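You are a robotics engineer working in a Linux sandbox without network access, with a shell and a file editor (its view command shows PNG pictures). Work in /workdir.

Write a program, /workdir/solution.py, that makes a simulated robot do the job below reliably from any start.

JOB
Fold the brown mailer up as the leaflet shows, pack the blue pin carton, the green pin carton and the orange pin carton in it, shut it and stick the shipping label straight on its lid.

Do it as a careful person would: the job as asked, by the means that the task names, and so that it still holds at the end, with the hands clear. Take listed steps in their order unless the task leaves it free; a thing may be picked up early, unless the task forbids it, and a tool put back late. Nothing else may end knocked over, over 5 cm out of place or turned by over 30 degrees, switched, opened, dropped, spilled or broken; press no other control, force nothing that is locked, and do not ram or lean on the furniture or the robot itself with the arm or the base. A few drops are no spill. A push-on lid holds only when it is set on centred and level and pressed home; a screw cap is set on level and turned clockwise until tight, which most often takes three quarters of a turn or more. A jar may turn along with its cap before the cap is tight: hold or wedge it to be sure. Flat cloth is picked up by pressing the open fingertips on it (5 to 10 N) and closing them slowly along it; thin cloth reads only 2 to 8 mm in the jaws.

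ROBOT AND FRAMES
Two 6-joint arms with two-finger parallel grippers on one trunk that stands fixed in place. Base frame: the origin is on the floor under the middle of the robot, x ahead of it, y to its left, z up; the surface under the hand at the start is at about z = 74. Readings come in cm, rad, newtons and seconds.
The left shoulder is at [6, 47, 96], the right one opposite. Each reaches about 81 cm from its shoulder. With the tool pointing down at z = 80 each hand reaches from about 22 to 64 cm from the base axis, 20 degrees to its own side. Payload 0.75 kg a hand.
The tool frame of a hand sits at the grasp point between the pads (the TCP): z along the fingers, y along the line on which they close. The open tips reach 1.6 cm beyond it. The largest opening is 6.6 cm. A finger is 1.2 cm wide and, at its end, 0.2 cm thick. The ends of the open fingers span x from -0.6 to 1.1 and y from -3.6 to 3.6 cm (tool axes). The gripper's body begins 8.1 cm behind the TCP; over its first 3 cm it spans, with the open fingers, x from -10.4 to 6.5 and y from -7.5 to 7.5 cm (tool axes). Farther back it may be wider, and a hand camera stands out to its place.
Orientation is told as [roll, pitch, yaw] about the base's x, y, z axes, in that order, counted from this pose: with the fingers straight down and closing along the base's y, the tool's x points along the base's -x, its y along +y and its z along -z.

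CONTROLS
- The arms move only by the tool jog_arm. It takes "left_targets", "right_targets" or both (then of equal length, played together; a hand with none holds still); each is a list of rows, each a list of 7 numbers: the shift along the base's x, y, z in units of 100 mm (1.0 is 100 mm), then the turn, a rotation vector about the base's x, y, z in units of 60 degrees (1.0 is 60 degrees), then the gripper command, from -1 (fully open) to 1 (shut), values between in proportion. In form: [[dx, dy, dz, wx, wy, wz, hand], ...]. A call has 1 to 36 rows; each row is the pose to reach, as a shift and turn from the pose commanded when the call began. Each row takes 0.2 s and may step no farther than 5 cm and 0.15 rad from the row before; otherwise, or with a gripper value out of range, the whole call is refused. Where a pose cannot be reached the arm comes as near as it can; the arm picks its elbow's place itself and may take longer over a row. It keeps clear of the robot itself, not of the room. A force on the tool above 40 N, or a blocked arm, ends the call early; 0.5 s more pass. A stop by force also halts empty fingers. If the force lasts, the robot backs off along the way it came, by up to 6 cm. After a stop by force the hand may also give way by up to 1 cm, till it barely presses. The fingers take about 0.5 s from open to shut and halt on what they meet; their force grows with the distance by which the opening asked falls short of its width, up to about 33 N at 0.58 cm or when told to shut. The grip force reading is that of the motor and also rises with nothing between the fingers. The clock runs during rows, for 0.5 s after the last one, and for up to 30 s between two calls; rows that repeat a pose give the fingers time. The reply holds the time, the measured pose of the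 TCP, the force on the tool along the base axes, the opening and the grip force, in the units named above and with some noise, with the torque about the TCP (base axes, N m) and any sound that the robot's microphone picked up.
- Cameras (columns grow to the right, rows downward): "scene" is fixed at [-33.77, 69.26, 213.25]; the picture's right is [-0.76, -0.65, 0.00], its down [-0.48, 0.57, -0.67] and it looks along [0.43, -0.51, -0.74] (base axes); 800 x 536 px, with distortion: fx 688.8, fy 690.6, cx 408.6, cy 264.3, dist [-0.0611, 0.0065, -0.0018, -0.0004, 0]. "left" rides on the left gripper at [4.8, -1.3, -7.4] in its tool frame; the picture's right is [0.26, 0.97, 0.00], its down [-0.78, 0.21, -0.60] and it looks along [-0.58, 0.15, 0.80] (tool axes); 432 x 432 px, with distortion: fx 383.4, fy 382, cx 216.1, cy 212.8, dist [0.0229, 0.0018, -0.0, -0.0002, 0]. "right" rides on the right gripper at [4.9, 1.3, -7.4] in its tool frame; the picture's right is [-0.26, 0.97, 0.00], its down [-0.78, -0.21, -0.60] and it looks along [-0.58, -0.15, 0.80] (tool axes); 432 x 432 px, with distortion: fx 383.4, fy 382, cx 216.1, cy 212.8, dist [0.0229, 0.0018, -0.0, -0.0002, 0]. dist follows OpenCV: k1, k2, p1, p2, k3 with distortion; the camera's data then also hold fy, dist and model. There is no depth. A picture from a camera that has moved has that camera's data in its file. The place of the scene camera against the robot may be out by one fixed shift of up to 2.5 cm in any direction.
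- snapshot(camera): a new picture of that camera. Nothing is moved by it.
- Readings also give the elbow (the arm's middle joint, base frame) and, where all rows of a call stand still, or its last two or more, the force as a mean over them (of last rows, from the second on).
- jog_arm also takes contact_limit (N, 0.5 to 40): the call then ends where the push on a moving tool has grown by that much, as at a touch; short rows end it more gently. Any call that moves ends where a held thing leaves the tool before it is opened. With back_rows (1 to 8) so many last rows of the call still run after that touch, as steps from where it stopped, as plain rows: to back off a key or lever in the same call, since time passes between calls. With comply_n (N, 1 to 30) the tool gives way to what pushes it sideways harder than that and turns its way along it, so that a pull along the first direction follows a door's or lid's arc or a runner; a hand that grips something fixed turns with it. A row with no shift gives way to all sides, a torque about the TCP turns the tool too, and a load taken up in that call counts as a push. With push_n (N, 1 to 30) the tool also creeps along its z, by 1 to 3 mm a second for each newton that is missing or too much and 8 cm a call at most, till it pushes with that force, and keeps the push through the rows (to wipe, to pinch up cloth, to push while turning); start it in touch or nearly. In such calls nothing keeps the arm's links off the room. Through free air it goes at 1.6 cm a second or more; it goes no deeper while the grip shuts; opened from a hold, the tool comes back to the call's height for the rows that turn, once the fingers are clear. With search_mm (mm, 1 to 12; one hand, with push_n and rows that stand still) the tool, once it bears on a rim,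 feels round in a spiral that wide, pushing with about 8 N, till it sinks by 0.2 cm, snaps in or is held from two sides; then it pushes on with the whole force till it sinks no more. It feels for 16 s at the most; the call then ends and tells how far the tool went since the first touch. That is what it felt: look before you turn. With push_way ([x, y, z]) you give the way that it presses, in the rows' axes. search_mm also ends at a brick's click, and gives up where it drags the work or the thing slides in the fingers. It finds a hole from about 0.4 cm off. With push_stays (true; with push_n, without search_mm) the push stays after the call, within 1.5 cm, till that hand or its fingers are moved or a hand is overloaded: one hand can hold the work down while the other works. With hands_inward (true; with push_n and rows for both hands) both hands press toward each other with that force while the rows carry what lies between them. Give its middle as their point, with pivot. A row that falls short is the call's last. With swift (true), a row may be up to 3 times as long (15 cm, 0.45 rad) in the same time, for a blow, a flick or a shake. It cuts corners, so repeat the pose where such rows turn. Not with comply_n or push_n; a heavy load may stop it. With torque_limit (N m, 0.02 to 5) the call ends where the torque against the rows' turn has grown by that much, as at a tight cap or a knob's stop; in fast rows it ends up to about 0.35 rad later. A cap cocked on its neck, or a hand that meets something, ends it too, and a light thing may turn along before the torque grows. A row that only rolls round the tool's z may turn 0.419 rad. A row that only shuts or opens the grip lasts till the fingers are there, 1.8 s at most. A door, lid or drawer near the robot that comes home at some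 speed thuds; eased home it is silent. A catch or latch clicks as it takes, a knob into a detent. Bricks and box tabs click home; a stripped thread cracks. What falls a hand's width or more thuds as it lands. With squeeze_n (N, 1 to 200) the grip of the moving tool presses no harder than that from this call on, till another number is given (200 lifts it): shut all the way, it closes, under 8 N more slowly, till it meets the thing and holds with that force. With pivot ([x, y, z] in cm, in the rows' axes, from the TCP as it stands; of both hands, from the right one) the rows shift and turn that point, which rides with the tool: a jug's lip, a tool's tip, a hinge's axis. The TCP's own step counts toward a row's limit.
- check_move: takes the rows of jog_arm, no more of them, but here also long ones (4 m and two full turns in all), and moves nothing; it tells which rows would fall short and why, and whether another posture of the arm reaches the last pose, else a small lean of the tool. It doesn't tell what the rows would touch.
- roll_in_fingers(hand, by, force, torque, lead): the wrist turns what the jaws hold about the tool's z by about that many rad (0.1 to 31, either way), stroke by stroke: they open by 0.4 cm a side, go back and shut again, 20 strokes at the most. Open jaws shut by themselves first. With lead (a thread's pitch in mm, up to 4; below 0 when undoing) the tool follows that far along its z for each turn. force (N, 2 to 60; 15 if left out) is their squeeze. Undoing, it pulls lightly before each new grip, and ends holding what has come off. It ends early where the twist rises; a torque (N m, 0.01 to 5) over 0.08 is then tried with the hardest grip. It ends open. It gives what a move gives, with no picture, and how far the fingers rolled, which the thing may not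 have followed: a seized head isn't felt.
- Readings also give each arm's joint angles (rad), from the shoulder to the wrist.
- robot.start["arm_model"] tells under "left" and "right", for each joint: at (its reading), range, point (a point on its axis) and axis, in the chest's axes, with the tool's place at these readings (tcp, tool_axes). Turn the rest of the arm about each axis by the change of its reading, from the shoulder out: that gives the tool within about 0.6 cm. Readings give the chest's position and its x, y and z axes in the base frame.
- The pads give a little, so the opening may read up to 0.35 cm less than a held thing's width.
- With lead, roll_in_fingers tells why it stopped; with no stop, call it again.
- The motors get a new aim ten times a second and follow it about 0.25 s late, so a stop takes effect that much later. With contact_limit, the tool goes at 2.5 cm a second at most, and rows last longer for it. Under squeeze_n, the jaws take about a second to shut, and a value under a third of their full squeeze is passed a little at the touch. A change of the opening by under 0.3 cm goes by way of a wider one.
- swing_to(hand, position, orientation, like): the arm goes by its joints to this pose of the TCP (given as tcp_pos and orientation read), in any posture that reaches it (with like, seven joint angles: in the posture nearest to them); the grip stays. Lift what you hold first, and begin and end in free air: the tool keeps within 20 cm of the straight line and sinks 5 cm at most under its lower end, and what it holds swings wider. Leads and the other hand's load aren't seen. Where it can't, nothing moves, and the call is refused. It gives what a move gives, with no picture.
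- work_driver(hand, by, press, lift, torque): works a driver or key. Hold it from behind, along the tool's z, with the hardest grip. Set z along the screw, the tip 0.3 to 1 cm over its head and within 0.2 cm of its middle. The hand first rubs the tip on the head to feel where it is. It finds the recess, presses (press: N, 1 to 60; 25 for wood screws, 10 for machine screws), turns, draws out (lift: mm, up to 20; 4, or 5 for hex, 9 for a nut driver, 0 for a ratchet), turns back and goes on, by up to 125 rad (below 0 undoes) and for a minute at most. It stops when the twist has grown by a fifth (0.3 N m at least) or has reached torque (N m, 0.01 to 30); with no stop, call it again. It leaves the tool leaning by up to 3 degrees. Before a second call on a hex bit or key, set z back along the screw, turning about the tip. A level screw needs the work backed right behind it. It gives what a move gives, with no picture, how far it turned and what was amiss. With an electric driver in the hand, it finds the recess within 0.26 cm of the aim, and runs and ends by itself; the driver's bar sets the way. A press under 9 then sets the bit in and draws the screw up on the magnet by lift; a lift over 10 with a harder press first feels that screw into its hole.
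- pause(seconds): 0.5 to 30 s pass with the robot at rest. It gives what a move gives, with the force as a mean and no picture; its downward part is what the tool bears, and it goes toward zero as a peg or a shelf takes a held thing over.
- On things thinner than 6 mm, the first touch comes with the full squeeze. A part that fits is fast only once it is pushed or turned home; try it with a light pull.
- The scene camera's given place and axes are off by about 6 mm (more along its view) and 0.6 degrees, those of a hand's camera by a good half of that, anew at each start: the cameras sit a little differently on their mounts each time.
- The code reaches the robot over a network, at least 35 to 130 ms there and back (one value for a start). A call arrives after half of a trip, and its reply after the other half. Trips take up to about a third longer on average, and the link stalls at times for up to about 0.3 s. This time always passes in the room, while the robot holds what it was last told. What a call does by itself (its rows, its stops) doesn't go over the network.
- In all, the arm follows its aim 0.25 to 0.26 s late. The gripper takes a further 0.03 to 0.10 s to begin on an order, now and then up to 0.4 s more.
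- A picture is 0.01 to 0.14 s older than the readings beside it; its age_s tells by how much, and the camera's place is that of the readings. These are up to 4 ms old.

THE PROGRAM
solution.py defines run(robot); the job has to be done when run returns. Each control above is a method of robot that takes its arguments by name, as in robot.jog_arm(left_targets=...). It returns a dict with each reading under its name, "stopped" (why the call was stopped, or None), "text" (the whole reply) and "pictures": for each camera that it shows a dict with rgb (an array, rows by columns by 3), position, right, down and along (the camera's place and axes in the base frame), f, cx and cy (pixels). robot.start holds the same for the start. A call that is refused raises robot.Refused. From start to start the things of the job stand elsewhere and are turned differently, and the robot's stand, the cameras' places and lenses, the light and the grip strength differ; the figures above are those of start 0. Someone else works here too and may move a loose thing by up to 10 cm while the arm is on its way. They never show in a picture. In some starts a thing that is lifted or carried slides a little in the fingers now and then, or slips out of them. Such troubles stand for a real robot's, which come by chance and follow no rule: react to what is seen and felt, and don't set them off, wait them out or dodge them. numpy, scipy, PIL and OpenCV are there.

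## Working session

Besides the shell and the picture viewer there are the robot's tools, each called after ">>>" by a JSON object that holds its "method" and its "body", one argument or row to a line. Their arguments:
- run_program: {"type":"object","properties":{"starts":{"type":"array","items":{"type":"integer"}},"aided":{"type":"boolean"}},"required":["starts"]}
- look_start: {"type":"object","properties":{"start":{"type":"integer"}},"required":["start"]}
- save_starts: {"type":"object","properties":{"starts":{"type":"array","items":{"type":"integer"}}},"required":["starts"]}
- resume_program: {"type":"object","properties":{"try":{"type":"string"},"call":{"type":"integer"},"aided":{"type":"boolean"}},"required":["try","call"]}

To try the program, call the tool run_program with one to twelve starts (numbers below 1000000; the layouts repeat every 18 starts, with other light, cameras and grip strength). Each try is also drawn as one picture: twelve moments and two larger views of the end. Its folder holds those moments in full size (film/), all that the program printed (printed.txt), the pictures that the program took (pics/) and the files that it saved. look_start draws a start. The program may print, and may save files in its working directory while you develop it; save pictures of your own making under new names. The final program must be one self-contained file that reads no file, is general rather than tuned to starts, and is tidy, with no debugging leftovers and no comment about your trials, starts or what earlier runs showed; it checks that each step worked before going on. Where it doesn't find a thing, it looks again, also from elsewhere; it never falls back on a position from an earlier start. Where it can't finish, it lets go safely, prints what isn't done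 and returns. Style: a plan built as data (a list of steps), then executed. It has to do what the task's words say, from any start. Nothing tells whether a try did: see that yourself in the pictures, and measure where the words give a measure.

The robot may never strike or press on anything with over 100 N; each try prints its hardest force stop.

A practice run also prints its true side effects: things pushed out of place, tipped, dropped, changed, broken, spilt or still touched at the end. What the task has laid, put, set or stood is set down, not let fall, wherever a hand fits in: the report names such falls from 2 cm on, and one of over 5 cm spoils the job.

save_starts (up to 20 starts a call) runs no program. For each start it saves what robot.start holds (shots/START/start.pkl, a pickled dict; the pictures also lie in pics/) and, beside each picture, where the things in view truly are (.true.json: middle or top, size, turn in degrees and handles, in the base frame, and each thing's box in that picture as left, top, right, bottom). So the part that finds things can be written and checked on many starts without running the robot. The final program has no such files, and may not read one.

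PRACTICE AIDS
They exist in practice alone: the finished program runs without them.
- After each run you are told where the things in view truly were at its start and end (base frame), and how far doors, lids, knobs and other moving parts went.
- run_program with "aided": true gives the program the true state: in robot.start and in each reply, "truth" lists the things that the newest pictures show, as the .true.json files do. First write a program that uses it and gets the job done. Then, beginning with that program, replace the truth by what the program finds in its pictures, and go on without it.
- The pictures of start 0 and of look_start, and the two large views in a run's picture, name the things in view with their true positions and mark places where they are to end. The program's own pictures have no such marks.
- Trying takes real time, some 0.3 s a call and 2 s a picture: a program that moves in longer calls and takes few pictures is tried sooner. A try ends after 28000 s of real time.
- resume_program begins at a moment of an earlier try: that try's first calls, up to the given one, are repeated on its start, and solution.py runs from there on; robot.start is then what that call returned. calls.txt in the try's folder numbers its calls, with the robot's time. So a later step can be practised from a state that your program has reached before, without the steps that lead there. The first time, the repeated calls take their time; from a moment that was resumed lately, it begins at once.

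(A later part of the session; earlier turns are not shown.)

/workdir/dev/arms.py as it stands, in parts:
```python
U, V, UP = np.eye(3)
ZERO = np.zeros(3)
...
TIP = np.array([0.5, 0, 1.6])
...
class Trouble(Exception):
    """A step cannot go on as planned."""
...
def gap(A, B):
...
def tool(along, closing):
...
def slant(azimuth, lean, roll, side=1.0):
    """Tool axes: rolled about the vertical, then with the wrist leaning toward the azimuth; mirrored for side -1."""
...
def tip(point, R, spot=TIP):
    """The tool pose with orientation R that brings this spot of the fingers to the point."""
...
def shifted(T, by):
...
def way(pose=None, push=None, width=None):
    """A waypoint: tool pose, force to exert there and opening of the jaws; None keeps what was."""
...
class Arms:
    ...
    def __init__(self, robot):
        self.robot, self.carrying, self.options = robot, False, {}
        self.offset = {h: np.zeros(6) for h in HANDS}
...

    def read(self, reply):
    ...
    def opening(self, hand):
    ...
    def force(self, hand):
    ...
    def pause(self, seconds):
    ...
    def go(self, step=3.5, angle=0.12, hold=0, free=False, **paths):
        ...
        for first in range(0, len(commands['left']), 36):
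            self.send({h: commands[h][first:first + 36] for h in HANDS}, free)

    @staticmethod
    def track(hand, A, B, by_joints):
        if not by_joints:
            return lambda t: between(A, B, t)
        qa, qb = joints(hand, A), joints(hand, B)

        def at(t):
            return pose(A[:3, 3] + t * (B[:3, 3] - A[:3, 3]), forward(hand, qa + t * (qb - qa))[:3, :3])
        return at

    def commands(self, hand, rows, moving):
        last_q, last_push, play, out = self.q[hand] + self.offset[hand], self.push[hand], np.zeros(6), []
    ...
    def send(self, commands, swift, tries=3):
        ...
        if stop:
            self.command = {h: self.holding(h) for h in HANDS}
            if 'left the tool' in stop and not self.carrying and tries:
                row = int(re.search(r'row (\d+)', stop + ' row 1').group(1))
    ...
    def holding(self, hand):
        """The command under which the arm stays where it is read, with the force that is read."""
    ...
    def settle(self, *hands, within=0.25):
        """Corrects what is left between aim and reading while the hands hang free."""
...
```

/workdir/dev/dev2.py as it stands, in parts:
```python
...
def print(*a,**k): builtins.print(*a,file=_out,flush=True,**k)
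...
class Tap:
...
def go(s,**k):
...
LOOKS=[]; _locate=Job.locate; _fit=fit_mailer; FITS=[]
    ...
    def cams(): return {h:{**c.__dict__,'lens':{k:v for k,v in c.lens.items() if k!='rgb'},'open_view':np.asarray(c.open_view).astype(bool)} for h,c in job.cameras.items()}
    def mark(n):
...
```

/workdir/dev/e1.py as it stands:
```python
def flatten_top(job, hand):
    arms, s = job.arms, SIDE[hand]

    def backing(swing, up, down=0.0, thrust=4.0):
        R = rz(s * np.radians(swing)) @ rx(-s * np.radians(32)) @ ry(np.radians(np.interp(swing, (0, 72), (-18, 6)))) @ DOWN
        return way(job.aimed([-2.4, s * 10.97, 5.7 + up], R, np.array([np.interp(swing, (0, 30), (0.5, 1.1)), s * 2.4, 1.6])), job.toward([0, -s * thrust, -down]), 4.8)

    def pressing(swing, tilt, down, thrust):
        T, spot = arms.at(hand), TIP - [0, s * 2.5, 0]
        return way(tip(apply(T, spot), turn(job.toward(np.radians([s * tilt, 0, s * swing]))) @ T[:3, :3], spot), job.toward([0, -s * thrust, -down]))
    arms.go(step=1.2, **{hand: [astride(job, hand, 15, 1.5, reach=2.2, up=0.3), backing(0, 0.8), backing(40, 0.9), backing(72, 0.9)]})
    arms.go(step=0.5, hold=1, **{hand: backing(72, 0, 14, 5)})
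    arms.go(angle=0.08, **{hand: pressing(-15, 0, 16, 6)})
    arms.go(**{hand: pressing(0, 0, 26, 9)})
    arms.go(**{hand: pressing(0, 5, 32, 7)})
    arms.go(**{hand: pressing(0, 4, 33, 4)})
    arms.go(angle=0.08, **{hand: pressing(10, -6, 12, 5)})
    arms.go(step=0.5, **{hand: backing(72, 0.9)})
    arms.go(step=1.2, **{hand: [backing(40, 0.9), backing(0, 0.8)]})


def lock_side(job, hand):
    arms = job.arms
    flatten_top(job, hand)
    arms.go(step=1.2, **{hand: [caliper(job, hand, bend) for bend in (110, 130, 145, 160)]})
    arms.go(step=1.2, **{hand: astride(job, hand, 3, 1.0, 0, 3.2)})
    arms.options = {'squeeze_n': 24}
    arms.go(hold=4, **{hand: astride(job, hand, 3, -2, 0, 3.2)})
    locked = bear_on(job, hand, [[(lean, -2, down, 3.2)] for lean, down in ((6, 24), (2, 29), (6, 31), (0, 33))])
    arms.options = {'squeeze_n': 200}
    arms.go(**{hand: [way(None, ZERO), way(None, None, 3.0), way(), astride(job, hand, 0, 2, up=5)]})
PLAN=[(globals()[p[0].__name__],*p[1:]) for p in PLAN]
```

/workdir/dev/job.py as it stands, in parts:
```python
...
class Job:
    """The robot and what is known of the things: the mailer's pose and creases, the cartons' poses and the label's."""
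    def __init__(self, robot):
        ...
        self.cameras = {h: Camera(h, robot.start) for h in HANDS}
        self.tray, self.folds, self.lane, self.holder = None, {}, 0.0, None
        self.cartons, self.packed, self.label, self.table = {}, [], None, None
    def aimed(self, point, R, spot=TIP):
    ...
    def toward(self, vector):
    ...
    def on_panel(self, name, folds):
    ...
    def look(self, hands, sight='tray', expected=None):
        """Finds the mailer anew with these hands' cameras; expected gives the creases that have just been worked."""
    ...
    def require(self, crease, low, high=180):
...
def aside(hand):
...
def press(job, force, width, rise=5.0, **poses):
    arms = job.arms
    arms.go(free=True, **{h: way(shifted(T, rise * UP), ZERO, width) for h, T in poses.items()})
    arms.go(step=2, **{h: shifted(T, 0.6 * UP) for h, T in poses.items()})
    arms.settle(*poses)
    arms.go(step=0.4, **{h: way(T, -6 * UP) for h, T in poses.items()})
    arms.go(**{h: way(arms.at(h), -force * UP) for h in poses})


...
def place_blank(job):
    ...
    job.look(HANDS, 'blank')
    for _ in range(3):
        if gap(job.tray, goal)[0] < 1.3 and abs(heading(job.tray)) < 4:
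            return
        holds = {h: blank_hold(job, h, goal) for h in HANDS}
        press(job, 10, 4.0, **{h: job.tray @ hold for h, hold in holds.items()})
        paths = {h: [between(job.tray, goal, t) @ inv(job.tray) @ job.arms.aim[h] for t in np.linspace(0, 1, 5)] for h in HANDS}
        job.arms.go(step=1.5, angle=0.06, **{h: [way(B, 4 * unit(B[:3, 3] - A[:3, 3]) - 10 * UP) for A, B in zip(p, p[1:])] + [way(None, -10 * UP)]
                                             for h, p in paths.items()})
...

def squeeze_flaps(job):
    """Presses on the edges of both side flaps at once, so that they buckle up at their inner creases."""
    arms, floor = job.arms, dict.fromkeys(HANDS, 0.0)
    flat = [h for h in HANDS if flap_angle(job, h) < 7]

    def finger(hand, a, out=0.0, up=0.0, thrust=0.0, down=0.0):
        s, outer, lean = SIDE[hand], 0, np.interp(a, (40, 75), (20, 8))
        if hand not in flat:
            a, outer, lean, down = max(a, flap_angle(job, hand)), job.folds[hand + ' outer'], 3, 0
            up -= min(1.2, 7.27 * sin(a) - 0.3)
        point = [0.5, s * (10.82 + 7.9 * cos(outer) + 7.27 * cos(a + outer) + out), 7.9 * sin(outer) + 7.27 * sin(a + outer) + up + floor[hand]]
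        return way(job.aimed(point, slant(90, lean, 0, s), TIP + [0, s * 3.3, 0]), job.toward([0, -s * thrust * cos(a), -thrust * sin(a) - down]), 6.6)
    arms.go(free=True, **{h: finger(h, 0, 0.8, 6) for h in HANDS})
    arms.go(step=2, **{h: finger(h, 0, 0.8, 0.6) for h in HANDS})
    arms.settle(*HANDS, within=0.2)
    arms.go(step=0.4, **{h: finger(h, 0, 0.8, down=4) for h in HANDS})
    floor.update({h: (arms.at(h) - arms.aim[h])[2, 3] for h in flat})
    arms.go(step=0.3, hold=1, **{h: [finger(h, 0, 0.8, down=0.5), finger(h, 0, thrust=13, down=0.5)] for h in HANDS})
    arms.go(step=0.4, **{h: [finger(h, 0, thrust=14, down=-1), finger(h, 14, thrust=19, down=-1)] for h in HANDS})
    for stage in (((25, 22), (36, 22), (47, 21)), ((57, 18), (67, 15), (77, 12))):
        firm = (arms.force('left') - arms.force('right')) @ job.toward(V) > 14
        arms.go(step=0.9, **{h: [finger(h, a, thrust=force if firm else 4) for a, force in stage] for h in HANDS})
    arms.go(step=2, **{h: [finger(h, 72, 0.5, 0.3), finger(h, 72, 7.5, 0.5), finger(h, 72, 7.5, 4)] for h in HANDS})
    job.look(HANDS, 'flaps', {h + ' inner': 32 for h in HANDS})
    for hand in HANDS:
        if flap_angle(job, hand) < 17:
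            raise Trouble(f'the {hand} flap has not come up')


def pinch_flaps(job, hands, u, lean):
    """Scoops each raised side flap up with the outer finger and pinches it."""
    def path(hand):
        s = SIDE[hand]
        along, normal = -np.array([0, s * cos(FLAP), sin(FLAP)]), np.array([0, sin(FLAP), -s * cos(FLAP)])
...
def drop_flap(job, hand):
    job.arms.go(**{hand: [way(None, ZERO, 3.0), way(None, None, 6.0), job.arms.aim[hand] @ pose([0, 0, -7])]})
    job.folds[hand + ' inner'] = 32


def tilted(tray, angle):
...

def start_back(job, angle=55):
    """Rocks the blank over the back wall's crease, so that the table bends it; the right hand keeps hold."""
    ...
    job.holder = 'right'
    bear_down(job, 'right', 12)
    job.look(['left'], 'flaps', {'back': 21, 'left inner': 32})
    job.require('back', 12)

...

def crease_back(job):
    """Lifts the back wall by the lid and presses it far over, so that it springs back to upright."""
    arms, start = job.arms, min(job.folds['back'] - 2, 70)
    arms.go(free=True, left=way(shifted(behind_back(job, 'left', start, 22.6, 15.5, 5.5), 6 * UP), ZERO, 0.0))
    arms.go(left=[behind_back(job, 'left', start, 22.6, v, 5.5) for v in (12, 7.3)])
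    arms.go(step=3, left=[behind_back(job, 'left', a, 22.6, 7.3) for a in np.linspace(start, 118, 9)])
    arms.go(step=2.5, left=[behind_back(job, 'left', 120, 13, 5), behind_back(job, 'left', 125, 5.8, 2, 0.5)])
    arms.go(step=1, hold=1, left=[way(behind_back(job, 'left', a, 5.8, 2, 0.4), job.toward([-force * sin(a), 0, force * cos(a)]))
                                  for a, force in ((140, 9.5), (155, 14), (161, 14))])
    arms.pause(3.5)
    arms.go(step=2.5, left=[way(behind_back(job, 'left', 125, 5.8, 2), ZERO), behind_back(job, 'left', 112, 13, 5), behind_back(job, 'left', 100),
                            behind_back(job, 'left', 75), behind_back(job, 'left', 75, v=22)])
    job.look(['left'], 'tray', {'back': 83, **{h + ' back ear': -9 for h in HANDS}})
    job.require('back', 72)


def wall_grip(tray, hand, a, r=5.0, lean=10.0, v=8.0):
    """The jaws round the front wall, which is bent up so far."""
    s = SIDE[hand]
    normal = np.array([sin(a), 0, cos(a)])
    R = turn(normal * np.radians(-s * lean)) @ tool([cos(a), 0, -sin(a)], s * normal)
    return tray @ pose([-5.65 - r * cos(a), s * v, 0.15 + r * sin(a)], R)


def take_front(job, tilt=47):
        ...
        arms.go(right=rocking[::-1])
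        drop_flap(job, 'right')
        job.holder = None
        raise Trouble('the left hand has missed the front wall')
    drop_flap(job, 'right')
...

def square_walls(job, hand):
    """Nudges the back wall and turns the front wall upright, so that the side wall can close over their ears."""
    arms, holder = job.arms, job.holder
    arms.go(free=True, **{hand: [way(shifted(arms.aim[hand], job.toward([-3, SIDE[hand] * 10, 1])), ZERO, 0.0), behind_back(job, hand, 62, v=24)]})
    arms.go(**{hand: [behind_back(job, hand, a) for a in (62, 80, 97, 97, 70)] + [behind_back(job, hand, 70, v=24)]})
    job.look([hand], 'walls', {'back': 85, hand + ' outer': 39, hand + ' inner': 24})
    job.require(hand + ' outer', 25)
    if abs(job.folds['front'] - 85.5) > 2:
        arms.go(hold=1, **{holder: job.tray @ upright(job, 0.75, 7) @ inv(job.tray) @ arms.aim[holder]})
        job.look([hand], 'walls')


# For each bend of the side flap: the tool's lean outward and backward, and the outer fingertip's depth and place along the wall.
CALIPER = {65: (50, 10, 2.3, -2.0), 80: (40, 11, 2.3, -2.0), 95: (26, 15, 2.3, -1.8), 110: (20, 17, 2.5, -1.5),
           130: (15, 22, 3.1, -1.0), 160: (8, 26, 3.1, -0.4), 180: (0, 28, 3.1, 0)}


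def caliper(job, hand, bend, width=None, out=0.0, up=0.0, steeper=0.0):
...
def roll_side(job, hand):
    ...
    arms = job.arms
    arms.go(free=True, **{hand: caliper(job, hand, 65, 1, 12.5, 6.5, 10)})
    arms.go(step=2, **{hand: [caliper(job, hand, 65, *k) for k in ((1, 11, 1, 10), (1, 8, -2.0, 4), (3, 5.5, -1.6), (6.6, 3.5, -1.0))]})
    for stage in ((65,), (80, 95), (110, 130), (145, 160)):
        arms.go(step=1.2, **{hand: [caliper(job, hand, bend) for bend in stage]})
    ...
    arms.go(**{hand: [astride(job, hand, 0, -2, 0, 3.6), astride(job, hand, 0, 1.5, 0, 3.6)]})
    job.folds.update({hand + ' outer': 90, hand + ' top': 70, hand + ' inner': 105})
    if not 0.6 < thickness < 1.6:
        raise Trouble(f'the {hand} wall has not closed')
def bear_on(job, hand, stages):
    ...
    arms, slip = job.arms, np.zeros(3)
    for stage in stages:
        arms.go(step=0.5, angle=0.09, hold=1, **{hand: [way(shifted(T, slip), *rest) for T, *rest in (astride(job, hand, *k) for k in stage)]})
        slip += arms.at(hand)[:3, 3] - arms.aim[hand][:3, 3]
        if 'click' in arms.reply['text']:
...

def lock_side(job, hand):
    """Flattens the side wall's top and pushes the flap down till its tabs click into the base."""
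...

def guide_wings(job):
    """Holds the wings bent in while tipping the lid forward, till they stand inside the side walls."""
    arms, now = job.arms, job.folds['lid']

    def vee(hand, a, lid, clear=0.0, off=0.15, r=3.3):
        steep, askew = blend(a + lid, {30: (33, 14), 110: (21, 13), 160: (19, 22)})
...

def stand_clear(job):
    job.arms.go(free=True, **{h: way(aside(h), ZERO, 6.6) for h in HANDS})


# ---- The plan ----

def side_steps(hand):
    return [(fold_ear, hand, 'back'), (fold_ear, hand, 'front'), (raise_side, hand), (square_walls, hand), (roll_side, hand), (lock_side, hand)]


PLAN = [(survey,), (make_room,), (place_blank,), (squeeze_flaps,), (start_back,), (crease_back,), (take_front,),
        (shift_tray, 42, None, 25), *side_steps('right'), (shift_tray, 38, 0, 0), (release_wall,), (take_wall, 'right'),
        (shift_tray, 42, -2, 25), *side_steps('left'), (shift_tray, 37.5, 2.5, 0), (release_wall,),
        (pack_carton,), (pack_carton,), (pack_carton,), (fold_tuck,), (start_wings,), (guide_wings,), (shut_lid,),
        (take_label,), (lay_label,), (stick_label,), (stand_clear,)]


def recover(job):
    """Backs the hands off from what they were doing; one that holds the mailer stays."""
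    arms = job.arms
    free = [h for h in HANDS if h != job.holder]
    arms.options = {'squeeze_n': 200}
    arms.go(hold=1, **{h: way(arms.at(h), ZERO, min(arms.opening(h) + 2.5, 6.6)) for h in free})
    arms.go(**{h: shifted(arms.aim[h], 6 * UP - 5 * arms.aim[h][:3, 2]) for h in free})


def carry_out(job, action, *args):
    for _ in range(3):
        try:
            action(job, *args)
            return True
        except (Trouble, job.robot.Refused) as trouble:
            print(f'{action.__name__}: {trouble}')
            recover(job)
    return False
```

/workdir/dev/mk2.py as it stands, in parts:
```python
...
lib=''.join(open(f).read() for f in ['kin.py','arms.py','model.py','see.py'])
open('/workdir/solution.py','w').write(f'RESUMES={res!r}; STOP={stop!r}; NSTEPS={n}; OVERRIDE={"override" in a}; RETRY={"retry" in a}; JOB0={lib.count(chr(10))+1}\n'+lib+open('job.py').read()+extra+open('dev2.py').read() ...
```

```bash
cd /workdir/dev; cp job.py job_v2.py; cat > /tmp/ed1.py <<'EOF'
import re
s=open('job.py').read()
def rep(a,b,n=1):
    global s
    assert s.count(a)>=1,a
    s=s.replace(a,b) if n==0 else s.replace(a,b,n)
def func(name,new):
    global s
    m=re.search(rf'^def {name}\(.*?(?=^\S|\Z)',s[s.index(f'def {name}('):].replace(f'def {name}(',f'def {name}(',1),re.S|re.M)
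    i=s.index(f'\ndef {name}(')+1; j=re.search(r'\n\n\n',s[i:]); j=i+j.start() if j else len(s)
    s=s[:i]+new.strip('\n')+s[j:]
func('press','''
def touch_down(job, width, **poses):
    """Lowers the hands onto what lies at about these poses; gives by how much higher each has felt it."""
    arms, heights = job.arms, {}
    arms.go(free=True, **{h: way(shifted(T, 5 * UP), ZERO, width) for h, T in poses.items()})
    arms.go(step=2, **{h: shifted(T, 0.8 * UP) for h, T in poses.items()})
    arms.settle(*poses, within=0.2)
    for _ in range(8):
        arms.go(**{h: shifted(arms.aim[h], -0.25 * UP) for h in poses if h not in heights})
        heights.update({h: (arms.at(h) - T)[2, 3] + (arms.force(h)[2] - 5) / 100 for h, T in poses.items() if h not in heights and arms.force(h)[2] > 5.5})
        if len(heights) == len(poses):
            return heights
    raise Trouble('nothing was felt under the hand')


def press(job, force, width, **poses):
    heights = touch_down(job, width, **poses)
    job.arms.go(**{h: way(shifted(T, heights[h] * UP), -force * UP) for h, T in poses.items()})
''')
rep("press(job, 10, 4.0, **{h: job.tray @ hold","press(job, 9, 4.0, **{h: job.tray @ hold")
rep("- 10 * UP) for A, B in zip(p, p[1:])] + [way(None, -10 * UP)]","- 9 * UP) for A, B in zip(p, p[1:])] + [way(None, -9 * UP)]")
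rep("    for _ in range(3):\n        if gap(job.tray, goal)[0] < 1.3 and abs(heading(job.tray)) < 4:",
    "    for k in range(4):\n        if gap(job.tray, goal)[0] < 1.3 + 0.3 * k and abs(heading(job.tray)) < 4 + k:")
func('squeeze_flaps','''
def squeeze_flaps(job):
    """Presses on the edges of both side flaps at once, so that they buckle up at their inner creases."""
    arms, floor = job.arms, dict.fromkeys(HANDS, 0.0)
    flat = [h for h in HANDS if flap_angle(job, h) < 9]

    def finger(hand, a, out=0.0, up=0.0, thrust=0.0, down=0.0):
        s, outer, lean = SIDE[hand], 0, np.interp(a, (40, 75), ((20, 24, 18)[job.attempt % 3], 8))
        if hand not in flat:
            a, outer, lean, down = max(a, flap_angle(job, hand)), job.folds[hand + ' outer'], 3, 0
            up -= min(1.2, 7.27 * sin(a) - 0.3)
        point = [0.5, s * (10.82 + 7.9 * cos(outer) + 7.27 * cos(a + outer) + out), 7.9 * sin(outer) + 7.27 * sin(a + outer) + up + floor[hand]]
        return way(job.aimed(point, slant(90, lean, 0, s), TIP + [0, s * 3.3, 0]), job.toward([0, -s * thrust * cos(a), -thrust * sin(a) - down]), 6.6)

    def firm():
        return (arms.force('left') - arms.force('right')) @ job.toward(V) > 14
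    if flat:
        arms.go(free=True, **{h: finger(h, 0, 0.9, 5) for h in HANDS})
        floor.update(touch_down(job, 6.6, **{h: finger(h, 0, 0.9)[0] for h in flat}))
    for down in (2.5, 4.5, 6):
        arms.go(step=0.35, hold=1, **{h: [finger(h, 0, 0.9, down=down), finger(h, 0, -0.2, thrust=3, down=down), finger(h, 0, thrust=13, down=down - 1)] for h in HANDS})
        if firm() or len(flat) < 2:
            break
        arms.go(step=1.5, **{h: [finger(h, 0, 0, 0.9), finger(h, 0, 1.6, 0.9), finger(h, 0, 1.6, 0.2)] for h in HANDS})
    arms.go(step=0.4, **{h: [finger(h, 0, thrust=14, down=-1), finger(h, 14, thrust=19, down=-1)] for h in HANDS})
    for stage in (((25, 22), (36, 22), (47, 21)), ((57, 18), (67, 15), (77, 12))):
        arms.go(step=0.9, **{h: [finger(h, a, thrust=force if firm() else 4) for a, force in stage] for h in HANDS})
    arms.go(step=2, **{h: [finger(h, 72, 0.5, 0.3), finger(h, 72, 7.5, 0.5), finger(h, 72, 7.5, 4)] for h in HANDS})
    job.look(HANDS, 'flaps', {h + ' inner': 32 for h in HANDS})
    for hand in HANDS:
        if flap_angle(job, hand) < 17:
            raise Trouble(f'the {hand} flap has not come up')
''')
rep("self.tray, self.folds, self.lane, self.holder = None, {}, 0.0, None","self.tray, self.folds, self.lane, self.holder, self.attempt = None, {}, 0.0, None, 0")
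rep("def start_back(job, angle=55):","def start_back(job, angle=60):")
rep("""    arms = job.arms
    pinch_flaps(job, HANDS, 3.7, -3)
""","""    arms = job.arms
    if job.attempt:
        if job.holder:
            drop_flap(job, job.holder)
        job.look(HANDS, 'flaps')
    pinch_flaps(job, HANDS, 3.7, -3)
""")
rep("""    job.folds[hand + ' inner'] = 32
""","""    job.folds[hand + ' inner'] = 32
    job.holder = None if job.holder == hand else job.holder
""")
rep("""        drop_flap(job, 'right')
        job.holder = None
""","""        drop_flap(job, 'right')
""")
rep("bear_down(job, 'right', 12)","bear_down(job, 'right', 22)")
rep("job.require('back', 12)","job.require('back', 16 - 2 * job.attempt)")
func('crease_back','''
def crease_back(job):
    """Lifts the back wall by the lid and presses it far over, so that it springs back to upright."""
    arms = job.arms
    if job.attempt:
        job.look(['left'])
    start = min(job.folds['back'] - 2, 70)
    under = min(5.5, (22.6 * sin(start) - 2.0) / cos(start))
    arms.go(free=True, left=way(shifted(behind_back(job, 'left', start, 22.6, 15.5, under), 6 * UP), ZERO, 0.0))
    arms.go(left=[behind_back(job, 'left', start, 22.6, v, under) for v in (12, 7.3)])
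    arms.go(step=3, left=[behind_back(job, 'left', a, 22.6, 7.3) for a in np.linspace(start, 118, 9)])
    arms.go(step=2.5, left=[behind_back(job, 'left', 120, 13, 5), behind_back(job, 'left', 125, 5.8, 2, 0.5)])
    arms.go(step=1, hold=1, left=[way(behind_back(job, 'left', a, 5.8, 2, 0.4), job.toward(push)) for a, push in ((140, [-5, 0, -8]), (150, [-4, 0, -16]))])
    for _ in range(3):
        lack = 30 - np.linalg.norm(arms.force('left'))
        if lack > 3:
            arms.go(left=way(None, arms.push['left'] + 0.7 * min(lack, 14) * job.toward([-0.2, 0, -1])))
    arms.pause(4)
    arms.go(step=2.5, left=[way(behind_back(job, 'left', 125, 5.8, 2), ZERO), behind_back(job, 'left', 112, 13, 5), behind_back(job, 'left', 100),
                            behind_back(job, 'left', 75), behind_back(job, 'left', 75, v=22)])
    job.look(['left'], 'tray', {'back': 85, **{h + ' back ear': -5 for h in HANDS}})
    job.require('back', 81 - 3 * job.attempt)
''')
func('square_walls','''
def square_walls(job, hand):
    """Nudges the back wall and turns the front wall upright, so that the side wall can close over their ears."""
    arms, holder = job.arms, job.holder
    expected = {hand + part: job.folds[hand + part] for part in (' outer', ' top', ' inner')}
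    if job.folds['back'] < 81:
        arms.go(free=True, **{hand: [way(shifted(arms.aim[hand], job.toward([-3, SIDE[hand] * 10, 1])), ZERO, 0.0), behind_back(job, hand, 58, v=24)]})
        arms.go(**{hand: [behind_back(job, hand, a) for a in (58, 80, 99, 99, 99, 70)] + [behind_back(job, hand, 70, v=24)]})
        expected['back'] = 85
    else:
        arms.go(free=True, **{hand: shifted(arms.aim[hand], job.toward([-2, SIDE[hand] * 5, 5]))})
    job.look([hand], 'walls', expected)
    job.require(hand + ' outer', 25)
    if abs(job.folds['front'] - 85.5) > 2:
        arms.go(hold=1, **{holder: job.tray @ upright(job, 0.75, 7) @ inv(job.tray) @ arms.aim[holder]})
        job.look([hand], 'walls')
''')
rep("""    arms.go(free=True, **{hand: caliper(job, hand, 65, 1, 12.5, 6.5, 10)})
    arms.go(step=2, **{hand: [caliper(job, hand, 65, *k) for k in ((1, 11, 1, 10), (1, 8, -2.0, 4), (3, 5.5, -1.6), (6.6, 3.5, -1.0))]})
""","""    approach = ((1, 12.5, 6.5, 10), (1, 11, 1, 10), (1, 8, -2.0, 4), (3, 5.5, -1.6), (6.6, 3.5, -1.0))
    if flap_angle(job, hand) > 60:
        approach = ((6.6, 10, 6.5, 10), (6.6, 8, 0, 4), (6.6, 4, -0.7))
    arms.go(free=True, **{hand: caliper(job, hand, 65, *approach[0])})
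    arms.go(step=2, **{hand: [caliper(job, hand, 65, *k) for k in approach[1:]]})
""")
rep("""    job.folds.update({hand + ' outer': 90, hand + ' top': 70, hand + ' inner': 105})
    if not 0.6 < thickness""","""    job.folds.update({hand + ' outer': 51, hand + ' top': 32, hand + ' inner': 75})
    if not 0.6 < thickness""")
func('lock_side','''
def flatten_top(job, hand):
    """With one finger backing the outer wall, the other one's flat end presses the narrow top strip down."""
    arms, s = job.arms, SIDE[hand]

    def backing(swing, up, down=0.0, thrust=4.0):
        R = rz(s * np.radians(swing)) @ rx(-s * np.radians(32)) @ ry(np.radians(np.interp(swing, (0, 72), (-18, 6)))) @ DOWN
        spot = np.array([np.interp(swing, (0, 30), (0.5, 1.1)), s * 2.4, 1.6])
        return way(job.aimed([-2.4, s * 10.97, 5.7 + up], R, spot), job.toward([0, -s * thrust, -down]), 4.8)

    def pressing(swing, tilt, down, thrust):
        T, spot = arms.at(hand), TIP - [0, s * 2.5, 0]
        return way(tip(apply(T, spot), turn(job.toward(np.radians([s * tilt, 0, s * swing]))) @ T[:3, :3], spot), job.toward([0, -s * thrust, -down]))
    arms.go(step=1.2, **{hand: [astride(job, hand, 15, 1.5, reach=2.2, up=0.3), backing(0, 0.8), backing(40, 0.9), backing(72, 0.9)]})
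    arms.go(step=0.5, hold=1, **{hand: backing(72, 0, 14, 5)})
    for stage in ((-15, 0, 16, 6), (0, 0, 26, 9), (0, 5, 31, 7), (0, 4, 32, 4), (10, -6, 12, 5)):
        arms.go(angle=0.08, **{hand: pressing(*stage)})
    arms.go(step=0.5, **{hand: backing(72, 0.9)})
    arms.go(step=1.2, **{hand: [backing(40, 0.9), backing(0, 0.8)]})


def lock_side(job, hand):
    """Squeezes the side wall shut and presses it down till its tabs click into the base."""
    arms = job.arms
    arms.go(step=1.2, **{hand: [caliper(job, hand, bend) for bend in (110, 130, 145, 160)] + [astride(job, hand, 3, 1.0, 0, 3.2)]})
    arms.options = {'squeeze_n': 24}
    arms.go(hold=4, **{hand: astride(job, hand, 3, -2, 0, 3.2)})
    locked = bear_on(job, hand, ((6, 24), (2, 29), (6, 31), (0, 33), (5, 33), (-2, 33), (8, 33)))
    arms.options = {'squeeze_n': 200}
    arms.go(**{hand: [way(None, ZERO), way(None, None, 3.0), way(), astride(job, hand, 0, 2, up=5)]})
    if not locked:
        raise Trouble(f'the {hand} wall has not clicked home')
    job.folds.update({hand + ' outer': 90, hand + ' top': 82, hand + ' inner': 98})
    job.look([hand])
''')
rep("""    for stage in stages:
        arms.go(step=0.5, angle=0.09, hold=1, **{hand: [way(shifted(T, slip), *rest) for T, *rest in (astride(job, hand, *k) for k in stage)]})
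""","""    for lean, down in stages:
        T, push, width = astride(job, hand, lean, -2, down, 3.2)
        arms.go(step=0.5, angle=0.09, hold=1, **{hand: way(shifted(T, slip), push, width)})
""")
func('guide_wings','''
def fold_wings(job):
    """Squeezes the wings flat on the lid, so that they spring back to a right angle, and tips the lid forward with them."""
    arms = job.arms
    if job.attempt:
        job.look(HANDS, 'lid')
    now = job.folds['lid']

    def vee(hand, a, lid, clear=0.0, off=0.15, r=3.3):
        steep, askew = blend(a + lid, {30: (33, 14), 110: (21, 13), 160: (19, 22)})
        steep, askew = blend(a, {110: (steep, askew), 165: (25, 3)})
        R = tool([-sin(steep), -cos(askew) * cos(steep), sin(askew) * cos(steep)], [0, sin(askew), cos(askew)])
        point = np.array([20, 9.7 + r * cos(a) + off * sin(a), 0.15 + r * sin(a) - off * cos(a)])
        width = np.clip((point[2] + clear) / R[2, 1], 0, 6.6)
        return way(job.on_panel('lid', {'lid': lid}) @ mirror(hand, tip(point, R, TIP + [0, width / 2, 0])), None, width)
    arms.go(free=True, **{h: vee(h, -15, now, 3, 0.5, 9) for h in HANDS})
    arms.go(step=1.5, **{h: [vee(h, -5, now, 3, 0.8, 4)] + [vee(h, a, now, c) for a, c in ((30, 2), (65, 1.5), (90, 1), (110, 0.3), (140, 0.2))] for h in HANDS})
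    arms.go(step=1.2, hold=5, **{h: [vee(h, 165, now), way(None, None, 0.7)] for h in HANDS})
    arms.go(step=1.5, **{h: [vee(h, 140, now, 0.2), vee(h, 112, now, 0.2)] for h in HANDS})
    arms.go(step=1.2, hold=2, **{h: [vee(h, 112, lid) for lid in (12, 25, 38, 56)] for h in HANDS})
    arms.go(step=1.5, **{h: [vee(h, 95, 40, 1.0), vee(h, 80, 30, 2.0, 3), vee(h, 60, 24, 2.0, 7)] for h in HANDS})
    job.look(HANDS, 'lid', {'lid': 22, **{h + ' wing': 94 for h in HANDS}})
    for hand in HANDS:
        job.require(hand + ' wing', 85)
''')
rep("""    arms, now = job.arms, job.folds['lid']

    def spot(name""","""    arms = job.arms
    if job.attempt:
        job.look(HANDS, 'lid')
    now = job.folds['lid']

    def spot(name""")
i=s.index('# ---- The plan ----')
s=s[:i]+'''# ---- The plan ----

# A step's aim in words, its action with the arguments, and how many steps earlier to take it up again when it fails.
Step = namedtuple('Step', 'aim action args back', defaults=((), 0))


def side_steps(hand):
    return [Step(f'fold the {hand} back ear', fold_ear, (hand, 'back')),
            Step(f'fold the {hand} front ear', fold_ear, (hand, 'front')),
            Step(f'raise the {hand} wall', raise_side, (hand,)),
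            Step('square the front and back walls', square_walls, (hand,)),
            Step(f'roll the {hand} wall over the ears', roll_side, (hand,), 1),
            Step(f'flatten the {hand} wall\\'s top', flatten_top, (hand,), 2),
            Step(f'lock the {hand} wall', lock_side, (hand,), 3)]


PLAN = [Step('find the things', survey),
        Step('make room for folding', make_room),
        Step('slide the blank into place', place_blank),
        Step('start the side flaps', squeeze_flaps, back=1),
        Step('start the back wall', start_back),
        Step('fold the back wall up', crease_back),
        Step('fold the front wall up', take_front),
        Step('place the mailer for the right wall', shift_tray, (42, None, 25)),
        *side_steps('right'),
        Step('place the mailer for a change of hands', shift_tray, (38, 0, 0)),
        Step('let go of the front wall', release_wall),
        Step('take the front wall', take_wall, ('right',)),
        Step('place the mailer for the left wall', shift_tray, (42, -2, 25)),
        *side_steps('left'),
        Step('place the mailer for packing', shift_tray, (37.5, 2.5, 0)),
        Step('let go of the front wall', release_wall),
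        Step('pack the first carton', pack_carton),
        Step('pack the second carton', pack_carton),
        Step('pack the third carton', pack_carton),
        Step('fold the tuck flap', fold_tuck),
        Step('start the wings', start_wings),
        Step('fold the wings in', fold_wings),
        Step('shut the lid', shut_lid),
        Step('take the label', take_label),
        Step('lay the label on the lid', lay_label),
        Step('stick the label down', stick_label)]


def recover(job):
    """Backs the hands off from what they were doing; one that holds the mailer stays."""
    arms = job.arms
    free = [h for h in HANDS if h != job.holder]
    arms.options = {'squeeze_n': 200}
    arms.go(hold=1, **{h: way(arms.at(h), ZERO, min(arms.opening(h) + 2.5, 6.6)) for h in free})
    arms.go(**{h: shifted(arms.aim[h], 6 * UP - 5 * arms.aim[h][:3, 2]) for h in free})


def stand_clear(job):
    job.arms.go(free=True, **{h: way(aside(h), ZERO, 6.6) for h in HANDS})


def attempt(job, action, *args):
    try:
        action(job, *args)
        return True
    except (Trouble, job.robot.Refused) as trouble:
        print(f'{action.__name__.replace("_", " ")}: {trouble}')
        return False


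def carry_out(job, plan):
    """Runs the steps in their order, each up to four times; gives those that are not done."""
    index, failures = 0, Counter()
    while index < len(plan):
        step, job.attempt = plan[index], failures[index]
        if attempt(job, step.action, *step.args):
            index += 1
            continue
        failures[index] += 1
        if failures[index] == 4:
            break
        attempt(job, recover)
        index -= step.back
    return plan[index:]


def run(robot):
    job = Job(robot)
    undone = carry_out(job, PLAN)
    if undone:
        job.holder = None
        attempt(job, recover)
    attempt(job, stand_clear)
    print('Not done: ' + '; '.join(step.aim for step in undone) if undone else 'The mailer is folded, packed, shut and labelled.')
'''
rep("""def stand_clear(job):
    job.arms.go(free=True, **{h: way(aside(h), ZERO, 6.6) for h in HANDS})


# ---- The plan""","# ---- The plan")
open('job.py','w').write(s)

s=open('arms.py').read()
rep("self.robot, self.carrying, self.options = robot, False, {}","self.robot, self.carrying, self.options, self.unsure = robot, False, {}, set()")
rep("""for h in HANDS}, free)

""","""for h in HANDS}, free)
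        if free:
            self.realign(self.unsure & set(paths))

    def realign(self, hands):
        \"\"\"After a stop the commanded pose is only estimated; a clear miss of the next free move mends the estimate.\"\"\"
        self.unsure -= hands
        for h in hands:
            miss = (self.at(h) - self.aim[h])[:3, 3]
            if np.linalg.norm(miss) > 0.55:
                self.command[h] = shifted(self.command[h], 0.7 * miss)

""")
rep("            self.command = {h: self.holding(h) for h in HANDS}\n","            self.command, self.unsure = {h: self.holding(h) for h in HANDS}, set(HANDS)\n")
open('arms.py','w').write(s)

s=open('dev2.py').read()
i=s.index("    try:\n        names=")
s=s[:i]+'''    class Halt(BaseException): pass
    names=['_'.join([p.action.__name__]+[str(x).replace(' ','') for x in p.args]) for p in PLAN]
    names=[n+('' if n not in names[:i] else str(names[:i].count(n)+1)) for i,n in enumerate(names)]
    def wrap(n,p):
        def f(job,*a):
            mark(n+'+'*sum(k.rstrip('+')==n for k in marks))
            if n==STOP: raise Halt
            try: globals()[p.action.__name__](job,*a)
            except (Trouble,robot.Refused) as e:
                if RETRY or p.action.__name__ in('make_room','pack_carton'): raise
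                print('FAIL',e); mark('fail'); raise Halt
            if n=='survey': print('lane',job.lane,{h:np.degrees(a_.offset[h]).round(1) for h in HANDS})
        f.__name__=p.action.__name__; return p._replace(action=f)
    a_=a; first=names.index(RESUME[2].rstrip('+')) if RESUME else 0
    try:
        undone=carry_out(job,[wrap(n,p) for n,p in zip(names,PLAN)][:first+NSTEPS],first)
        if undone: print('GAVE UP'); mark('fail'); job.holder=None; attempt(job,recover)
        else: mark('end')
        if undone or first+NSTEPS>=len(PLAN): attempt(job,stand_clear)
    except Halt: pass
    except Exception:
        print('CRASH',traceback.format_exc()[-600:]); mark('fail')
    finally: pickle.dump(marks,open('marks.pkl','wb')); pickle.dump((cams(),LOOKS,BLOCKS),open('looks.pkl','wb'))
'''
open('dev2.py','w').write(s)
s=open('mk2.py').read()
rep("open('job.py').read()","open('job.py').read().replace('def carry_out(job, plan):','def carry_out(job, plan, first=0):').replace('index, failures = 0,','index, failures = first,')")
open('mk2.py','w').write(s)
EOF
python3 /tmp/ed1.py; head -20 kin.py; cat dry2.py
```

```text
import itertools
import re
from collections import namedtuple
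from functools import cached_property

import numpy as np
import cv2
from scipy.spatial.transform import Rotation as Rot

HANDS = ('left', 'right')
SIDE = {'left': 1.0, 'right': -1.0}
OTHER = {'left': 'right', 'right': 'left'}
TABLE = 74.0
DOWN = np.diag([-1.0, 1.0, -1.0])
LINK_TO_TOOL = np.array([[0.0, 0, 1], [0, 1, 0], [-1, 0, 0]])
Q_LOW = np.array([-3.054, -1.815, 0.035, -3.054, -1.832, -3.054])
Q_HIGH = np.array([3.054, 1.221, 3.106, 3.054, 2.199, 3.054])
UPPER, BEND, FORE, WRIST = np.hypot(6, 30), np.arctan2(6, 30), 30.0, 19.97


# python3 dry2.py START [LANE]
import sys,json,glob,pickle
from scipy.spatial import cKDTree
from PIL import Image
src=open('/workdir/dev/dz.py').read()
FILES=['kin.py','arms.py','model.py','see.py','job.py']
for f in FILES: exec(compile(open('/workdir/dev/'+f).read(),f,'exec'))
exec(src[src.index('def loft'):].replace('def hand(','def handpts(').replace('=hand(T,w)','=handpts(T,w)').replace('pr(hand(T,w))','pr(handpts(T,w))'))
np.set_printoptions(precision=1,suppress=True,linewidth=200)
N=int(sys.argv[1]); VERB=len(sys.argv)>2
TR={}
for f in glob.glob(f'/workdir/shots/{N}/pics/*.true.json'):
    for t in json.load(open(f))['things']: TR[t['name']]=t
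class Fake:
    Refused=ValueError; start=pickle.load(open(f'/workdir/shots/{N}/start.pkl','rb'))
clock=[0]; ROWS={}; count=[0]; LOW=[]
_commands=Arms.commands
def commands(s,h,rows,moving): ROWS[h]=(rows,moving); return _commands(s,h,rows,moving)
Arms.commands=commands
_go=Arms.go
def go(s,**k):
    _go(s,**k); count[0]+=1; worst={}; m=PART!='tip'; fr=sys._getframe(1); names=[]
    while fr.f_code.co_name!='<module>': names.append(fr.f_code.co_name); fr=fr.f_back
    F=panel_frames(job.folds) if job.tray is not None and (k.get('free') or names[0] in('pack_carton','lay_label','stick_label')) else {}
    def rep(k,D,i):
        j=np.argmin(np.where(m,D,99))
        if D[j]<worst.get(k,(0.7,))[0]: worst[k]=(D[j],PART[j],i)
    n=len(ROWS['left'][0])
    for i in range(n):
        PP={}
        for h in HANDS:
            T,f,w=ROWS[h][0][i]; P=PP[h]=handpts(T,w)
            if not ROWS[h][1] or all(np.allclose(r[0],T) for r in ROWS[h][0]) and n>1: continue
            q=inverse(h,T); d=np.linalg.norm(T[:3,3]-T[:3,2]*WRIST-[6,47*SIDE[h],96])
            if d>58.8: worst[h[0]+' far']=min(worst.get(h[0]+' far',(0,)),(-d,'',i))
            if d<17: worst[h[0]+' near']=min(worst.get(h[0]+' near',(99,)),(d,'',i))
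            if q[4]<0.25: worst[h[0]+' sing']=min(worst.get(h[0]+' sing',(9,)),(q[4],'',i))
            if (q<Q_LOW+0.08).any() or (q>Q_HIGH-0.08).any(): worst[h[0]+' lim']=(0,str(q),i)
            rep(h[0]+' table',P[:,2]-74,i); rep(h[0]+' plate',np.hypot(np.maximum(P[:,0]-19,0),np.maximum(P[:,2]-83,0))-0.5,i)
            if names[-1] not in('take_label',): L=apply(inv(LAB),P); rep(h[0]+' feeder',np.linalg.norm(np.maximum(np.abs(L-[2.6,0,-3.75])-[6,5.9,3.75],0),axis=1)-0.5,i)
            if names[-1] not in('make_room','pack_carton'):
                for c,C in job.cartons.items():
                    if c not in job.packed: rep(h[0]+' '+c,np.linalg.norm(np.maximum(np.abs(apply(inv(C),P))-[7.8,1.5,0.8],0),axis=1)-0.3,i)
                if h=='left': LOW.append(P[P[:,2]<76.4][:,:2]-[0,job.lane])
            for nm,M in F.items(): rep(h[0]+' '+nm,pdist(apply(inv(job.tray@M),P),PANELS[nm][3]),i)
        gg,ii=cKDTree(PP['left']).query(PP['right'],distance_upper_bound=3); g=gg.min()
        if g<worst.get('hands',(2.0,))[0]: worst['hands']=(g,PART[ii[gg.argmin()]]+'-'+PART[gg.argmin()],i)
    if not VERB: worst={k:v for k,v in worst.items() if k[2:] not in PANELS and k!='hands' and k[2:]!='table'}
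    if worst: print(f'  #{count[0]} {names[-1]}/{names[0]}:{sys._getframe(1).f_lineno} n={n}:',' '.join(f'[{k} {v[0]:.1f} {v[1]}@{v[2]}]' for k,v in worst.items()))
Arms.go=go
def joints(h,T):
    q=inverse(h,T)
    if q is None: raise Trouble(f'{h} {T[:3,3]} unreachable')
    return q
def send(s,c,swift,tries=0):
    for h in HANDS:
        prev=s.command[h]
        for T,_ in c[h]:
            d,a=gap(prev,T); prev=T
            if d>(15 if swift else 5) or a>(0.45 if swift else 0.15): print('  ROW TOO LONG',count[0]+1,h,round(d,1),round(a,2))
        s.command[h]=prev; s.q[h]=inverse(h,s.aim[h])
    clock[0]+=0.2*len(c['left'])+0.65; s.reply={**s.reply,'text':'click' if sys._getframe(3).f_code.co_name=='bear_on' and s.width['left']*s.width['right']==0 and max(s.width.values())==0 else ''}
Arms.send=send
Arms.pause=lambda s,seconds: clock.__setitem__(0,clock[0]+seconds)
Arms.force=lambda s,h:-s.push[h]
Arms.opening=lambda s,h:{'has_card':0.3,'require_carton':3.0,'roll_side':0.9}.get(sys._getframe(1).f_code.co_name,6.6)
Job.snapshot=lambda s,h:None
def locate(s,p,e): s.folds={**s.folds,**e}; return True
Job.locate=locate
def TP(n,o=0): t=TR[n]; return level(*t['centre'],(t['yaw']+o+90)%180-90)
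LAB=TP('shipping label',90)
def find_block(p,name,size,mid,span): return (LAB if span>6 else level(*mid,heading(job.tray))) if name=='label' else job.cartons[name]
def fit_block(p,name,size,T,r): return T,1,1
def scene_table():
    d=Fake.start['pictures']['scene']; x,y=np.meshgrid(np.arange(-10,100),np.arange(-80,90),indexing='ij'); P=np.dstack([x,y,0*x+74.0]).reshape(-1,3)
    R=np.array([d['right'],d['down'],d['along']]); px=cv2.projectPoints((P-d['position'])@R.T,np.zeros(3),np.zeros(3),np.array([[d['f'],0,d['cx']],[0,d['fy'],d['cy']],[0,0,1]]),np.array(d['dist']))[0].reshape(*x.shape,2)
    c=np.log(sample(d['rgb'].astype(np.float32),px)+6); m=((c[...,1]-c[...,0]>0.22)&(abs(c[...,2]-c[...,1])<0.16)&(c[...,1]>4.2)).astype(np.uint8); m=cv2.morphologyEx(m,cv2.MORPH_OPEN,np.ones((3,3)))
    hull=cv2.convexHull(np.argwhere(m)[:,::-1].astype(np.int32)); M=cv2.fillConvexPoly(0*m,hull,1)[10:85,80:160]>0; M[:19]=0; M[64:]=0
    return M
def survey(job):
    for view in SURVEY: job.photograph(**{h: job.view(h, *view) for h in HANDS})
    job.tray=TP('brown mailer',90); job.tray[2,3]=74; job.folds=dict.fromkeys(NAMES,0.0); job.label=LAB
    job.cartons={c:TP(c+' pin carton') for c in COLOURS}
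    feeder = apply(job.label, [[u, v, 0] for u in (-3.4, 8.6) for v in (-5.9, 5.9)]); raw=feeder[:, 1].max() + 36.3
    job.lane = float(np.clip(raw, 1.5, 12)); job.table=scene_table()
    print('start',N,'lane',round(job.lane,1),'raw',round(raw),'edge',job.table.any(0).sum())
job=Job(Fake())
import time
for p in [(survey,)]+PLAN[1:]:
    if VERB: print('==',p[0].__name__,p[1:],round(clock[0]),'#',count[0])
    try:
        if p[0] is make_room: t=time.time(); print('  park',[(c,T[:2,3],round(heading(T))) for c,T in plan_parking(job)],round(time.time()-t,1))
        p[0](job,*p[1:])
    except Trouble as t: print('TROUBLE',p[0].__name__,t); break
print('end',round(clock[0]))
if VERB:
    L=np.concatenate(LOW); print({x:L[np.abs(L[:,0]-x)<2][:,1].max().round(1).item() for x in range(16,70,4) if (np.abs(L[:,0]-x)<2).any()})
```

```bash
cd /workdir/dev; sed -i 's/from collections import namedtuple/from collections import Counter, namedtuple/' kin.py
python3 - <<'EOF'
s=open('dry2.py').read()
s=s.replace("Arms.force=lambda s,h:-s.push[h]","Arms.force=lambda s,h:6*UP if 'touch_down' in (sys._getframe(1).f_code.co_name,sys._getframe(2).f_code.co_name) else -s.push[h]")
s=s.replace("for p in [(survey,)]+PLAN[1:]:","for p in [(survey,)]+[(p.action,*p.args) for p in PLAN[1:]]:")
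open('dry2.py','w').write(s)
EOF
python3 dry2.py 7 v 2>&1 | awk '/== fold_tuck/{p=1} p' | cut -c1-220; for i in 2 10; do python3 dry2.py $i | cut -c1-200; done
```

```text
== fold_tuck () 418 # 191
== start_wings () 442 # 199
== fold_wings () 452 # 204
== shut_lid () 470 # 211
  #218 shut_lid/photograph:46 n=14: [l tuck 0.0 finger@0]
== take_label () 493 # 218
== lay_label () 503 # 222
  #224 lay_label/lay_label:812 n=13: [r lid 0.0 finger@12] [r tuck 0.0 finger@12] [r right wing 0.5 finger@12]
  #230 lay_label/lay_label:820 n=10: [r lid 0.0 finger@0] [r tuck 0.0 finger@0] [r right wing 0.0 finger@4] [r right top 0.4 finger@9] [r right inner 0.5 finger@9] [r front 0.6 finger@9] [r right outer 0.7 finger@9]
== stick_label () 525 # 233
end 555
{28: 14.4, 32: 28.6, 36: 28.6, 40: 25.1, 44: 26.9, 48: 28.0, 52: 28.4, 56: 29.3, 60: 24.9, 64: 24.9}
start 2 lane 12.0 raw 13 edge 71
  park [('orange', array([34., 46.]), 0), ('green', array([54., 44.]), 0)] 0.3
  #42 start_back/start_back:390 n=22: [r lim 0.0 [0.5 1.2 0.8 0.9 1.8 0.7]@21]
  #43 start_back/start_back:391 n=12: [r lim 0.0 [0.5 1.1 0.9 0.8 1.7 0.6]@0]
  #71 fold_ear/fold_ear:519 n=16: [r feeder 0.5 stub@15]
  #72 fold_ear/fold_ear:520 n=3: [r lim 0.0 [0.5 1.2 0.8 1.  1.1 1.8]@2]
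  #73 fold_ear/fold_ear:521 n=35: [r lim 0.0 [0.5 1.1 0.9 1.  1.1 1.8]@0]
  #151 flatten_top/flatten_top:629 n=18: [l sing 0.2 @8]
  #153 flatten_top/flatten_top:632 n=4: [l sing 0.2 @3]
  #159 flatten_top/flatten_top:634 n=11: [l sing 0.2 @8]
end 560
start 10 lane 1.5 raw 0 edge 65
  park [('green', array([34., 36.]), -30), ('blue', array([54., 34.]), 0)] 0.4
  #49 crease_back/crease_back:415 n=4: [l lim 0.0 [ 0.3  1.2  0.9  1.3  1.  -2. ]@3]
  #99 flatten_top/flatten_top:629 n=18: [r sing 0.2 @8]
  #101 flatten_top/flatten_top:632 n=4: [r sing 0.2 @3]
  #107 flatten_top/flatten_top:634 n=11: [r sing 0.2 @8]
  #151 flatten_top/flatten_top:629 n=18: [l sing 0.2 @8]
  #153 flatten_top/flatten_top:632 n=4: [l sing 0.2 @3]
  #159 flatten_top/flatten_top:634 n=11: [l sing 0.2 @8]
  #220 take_label/take_label:785 n=9: [r plate 0.1 rail@8]
  #221 take_label/take_label:787 n=7: [r plate 0.5 rail@0]
end 555
```

```bash
cd /workdir/dev; python3 mk2.py override retry; python3 -c "import ast;ast.parse(open('/workdir/solution.py').read())"
```

```text
(no output)
```

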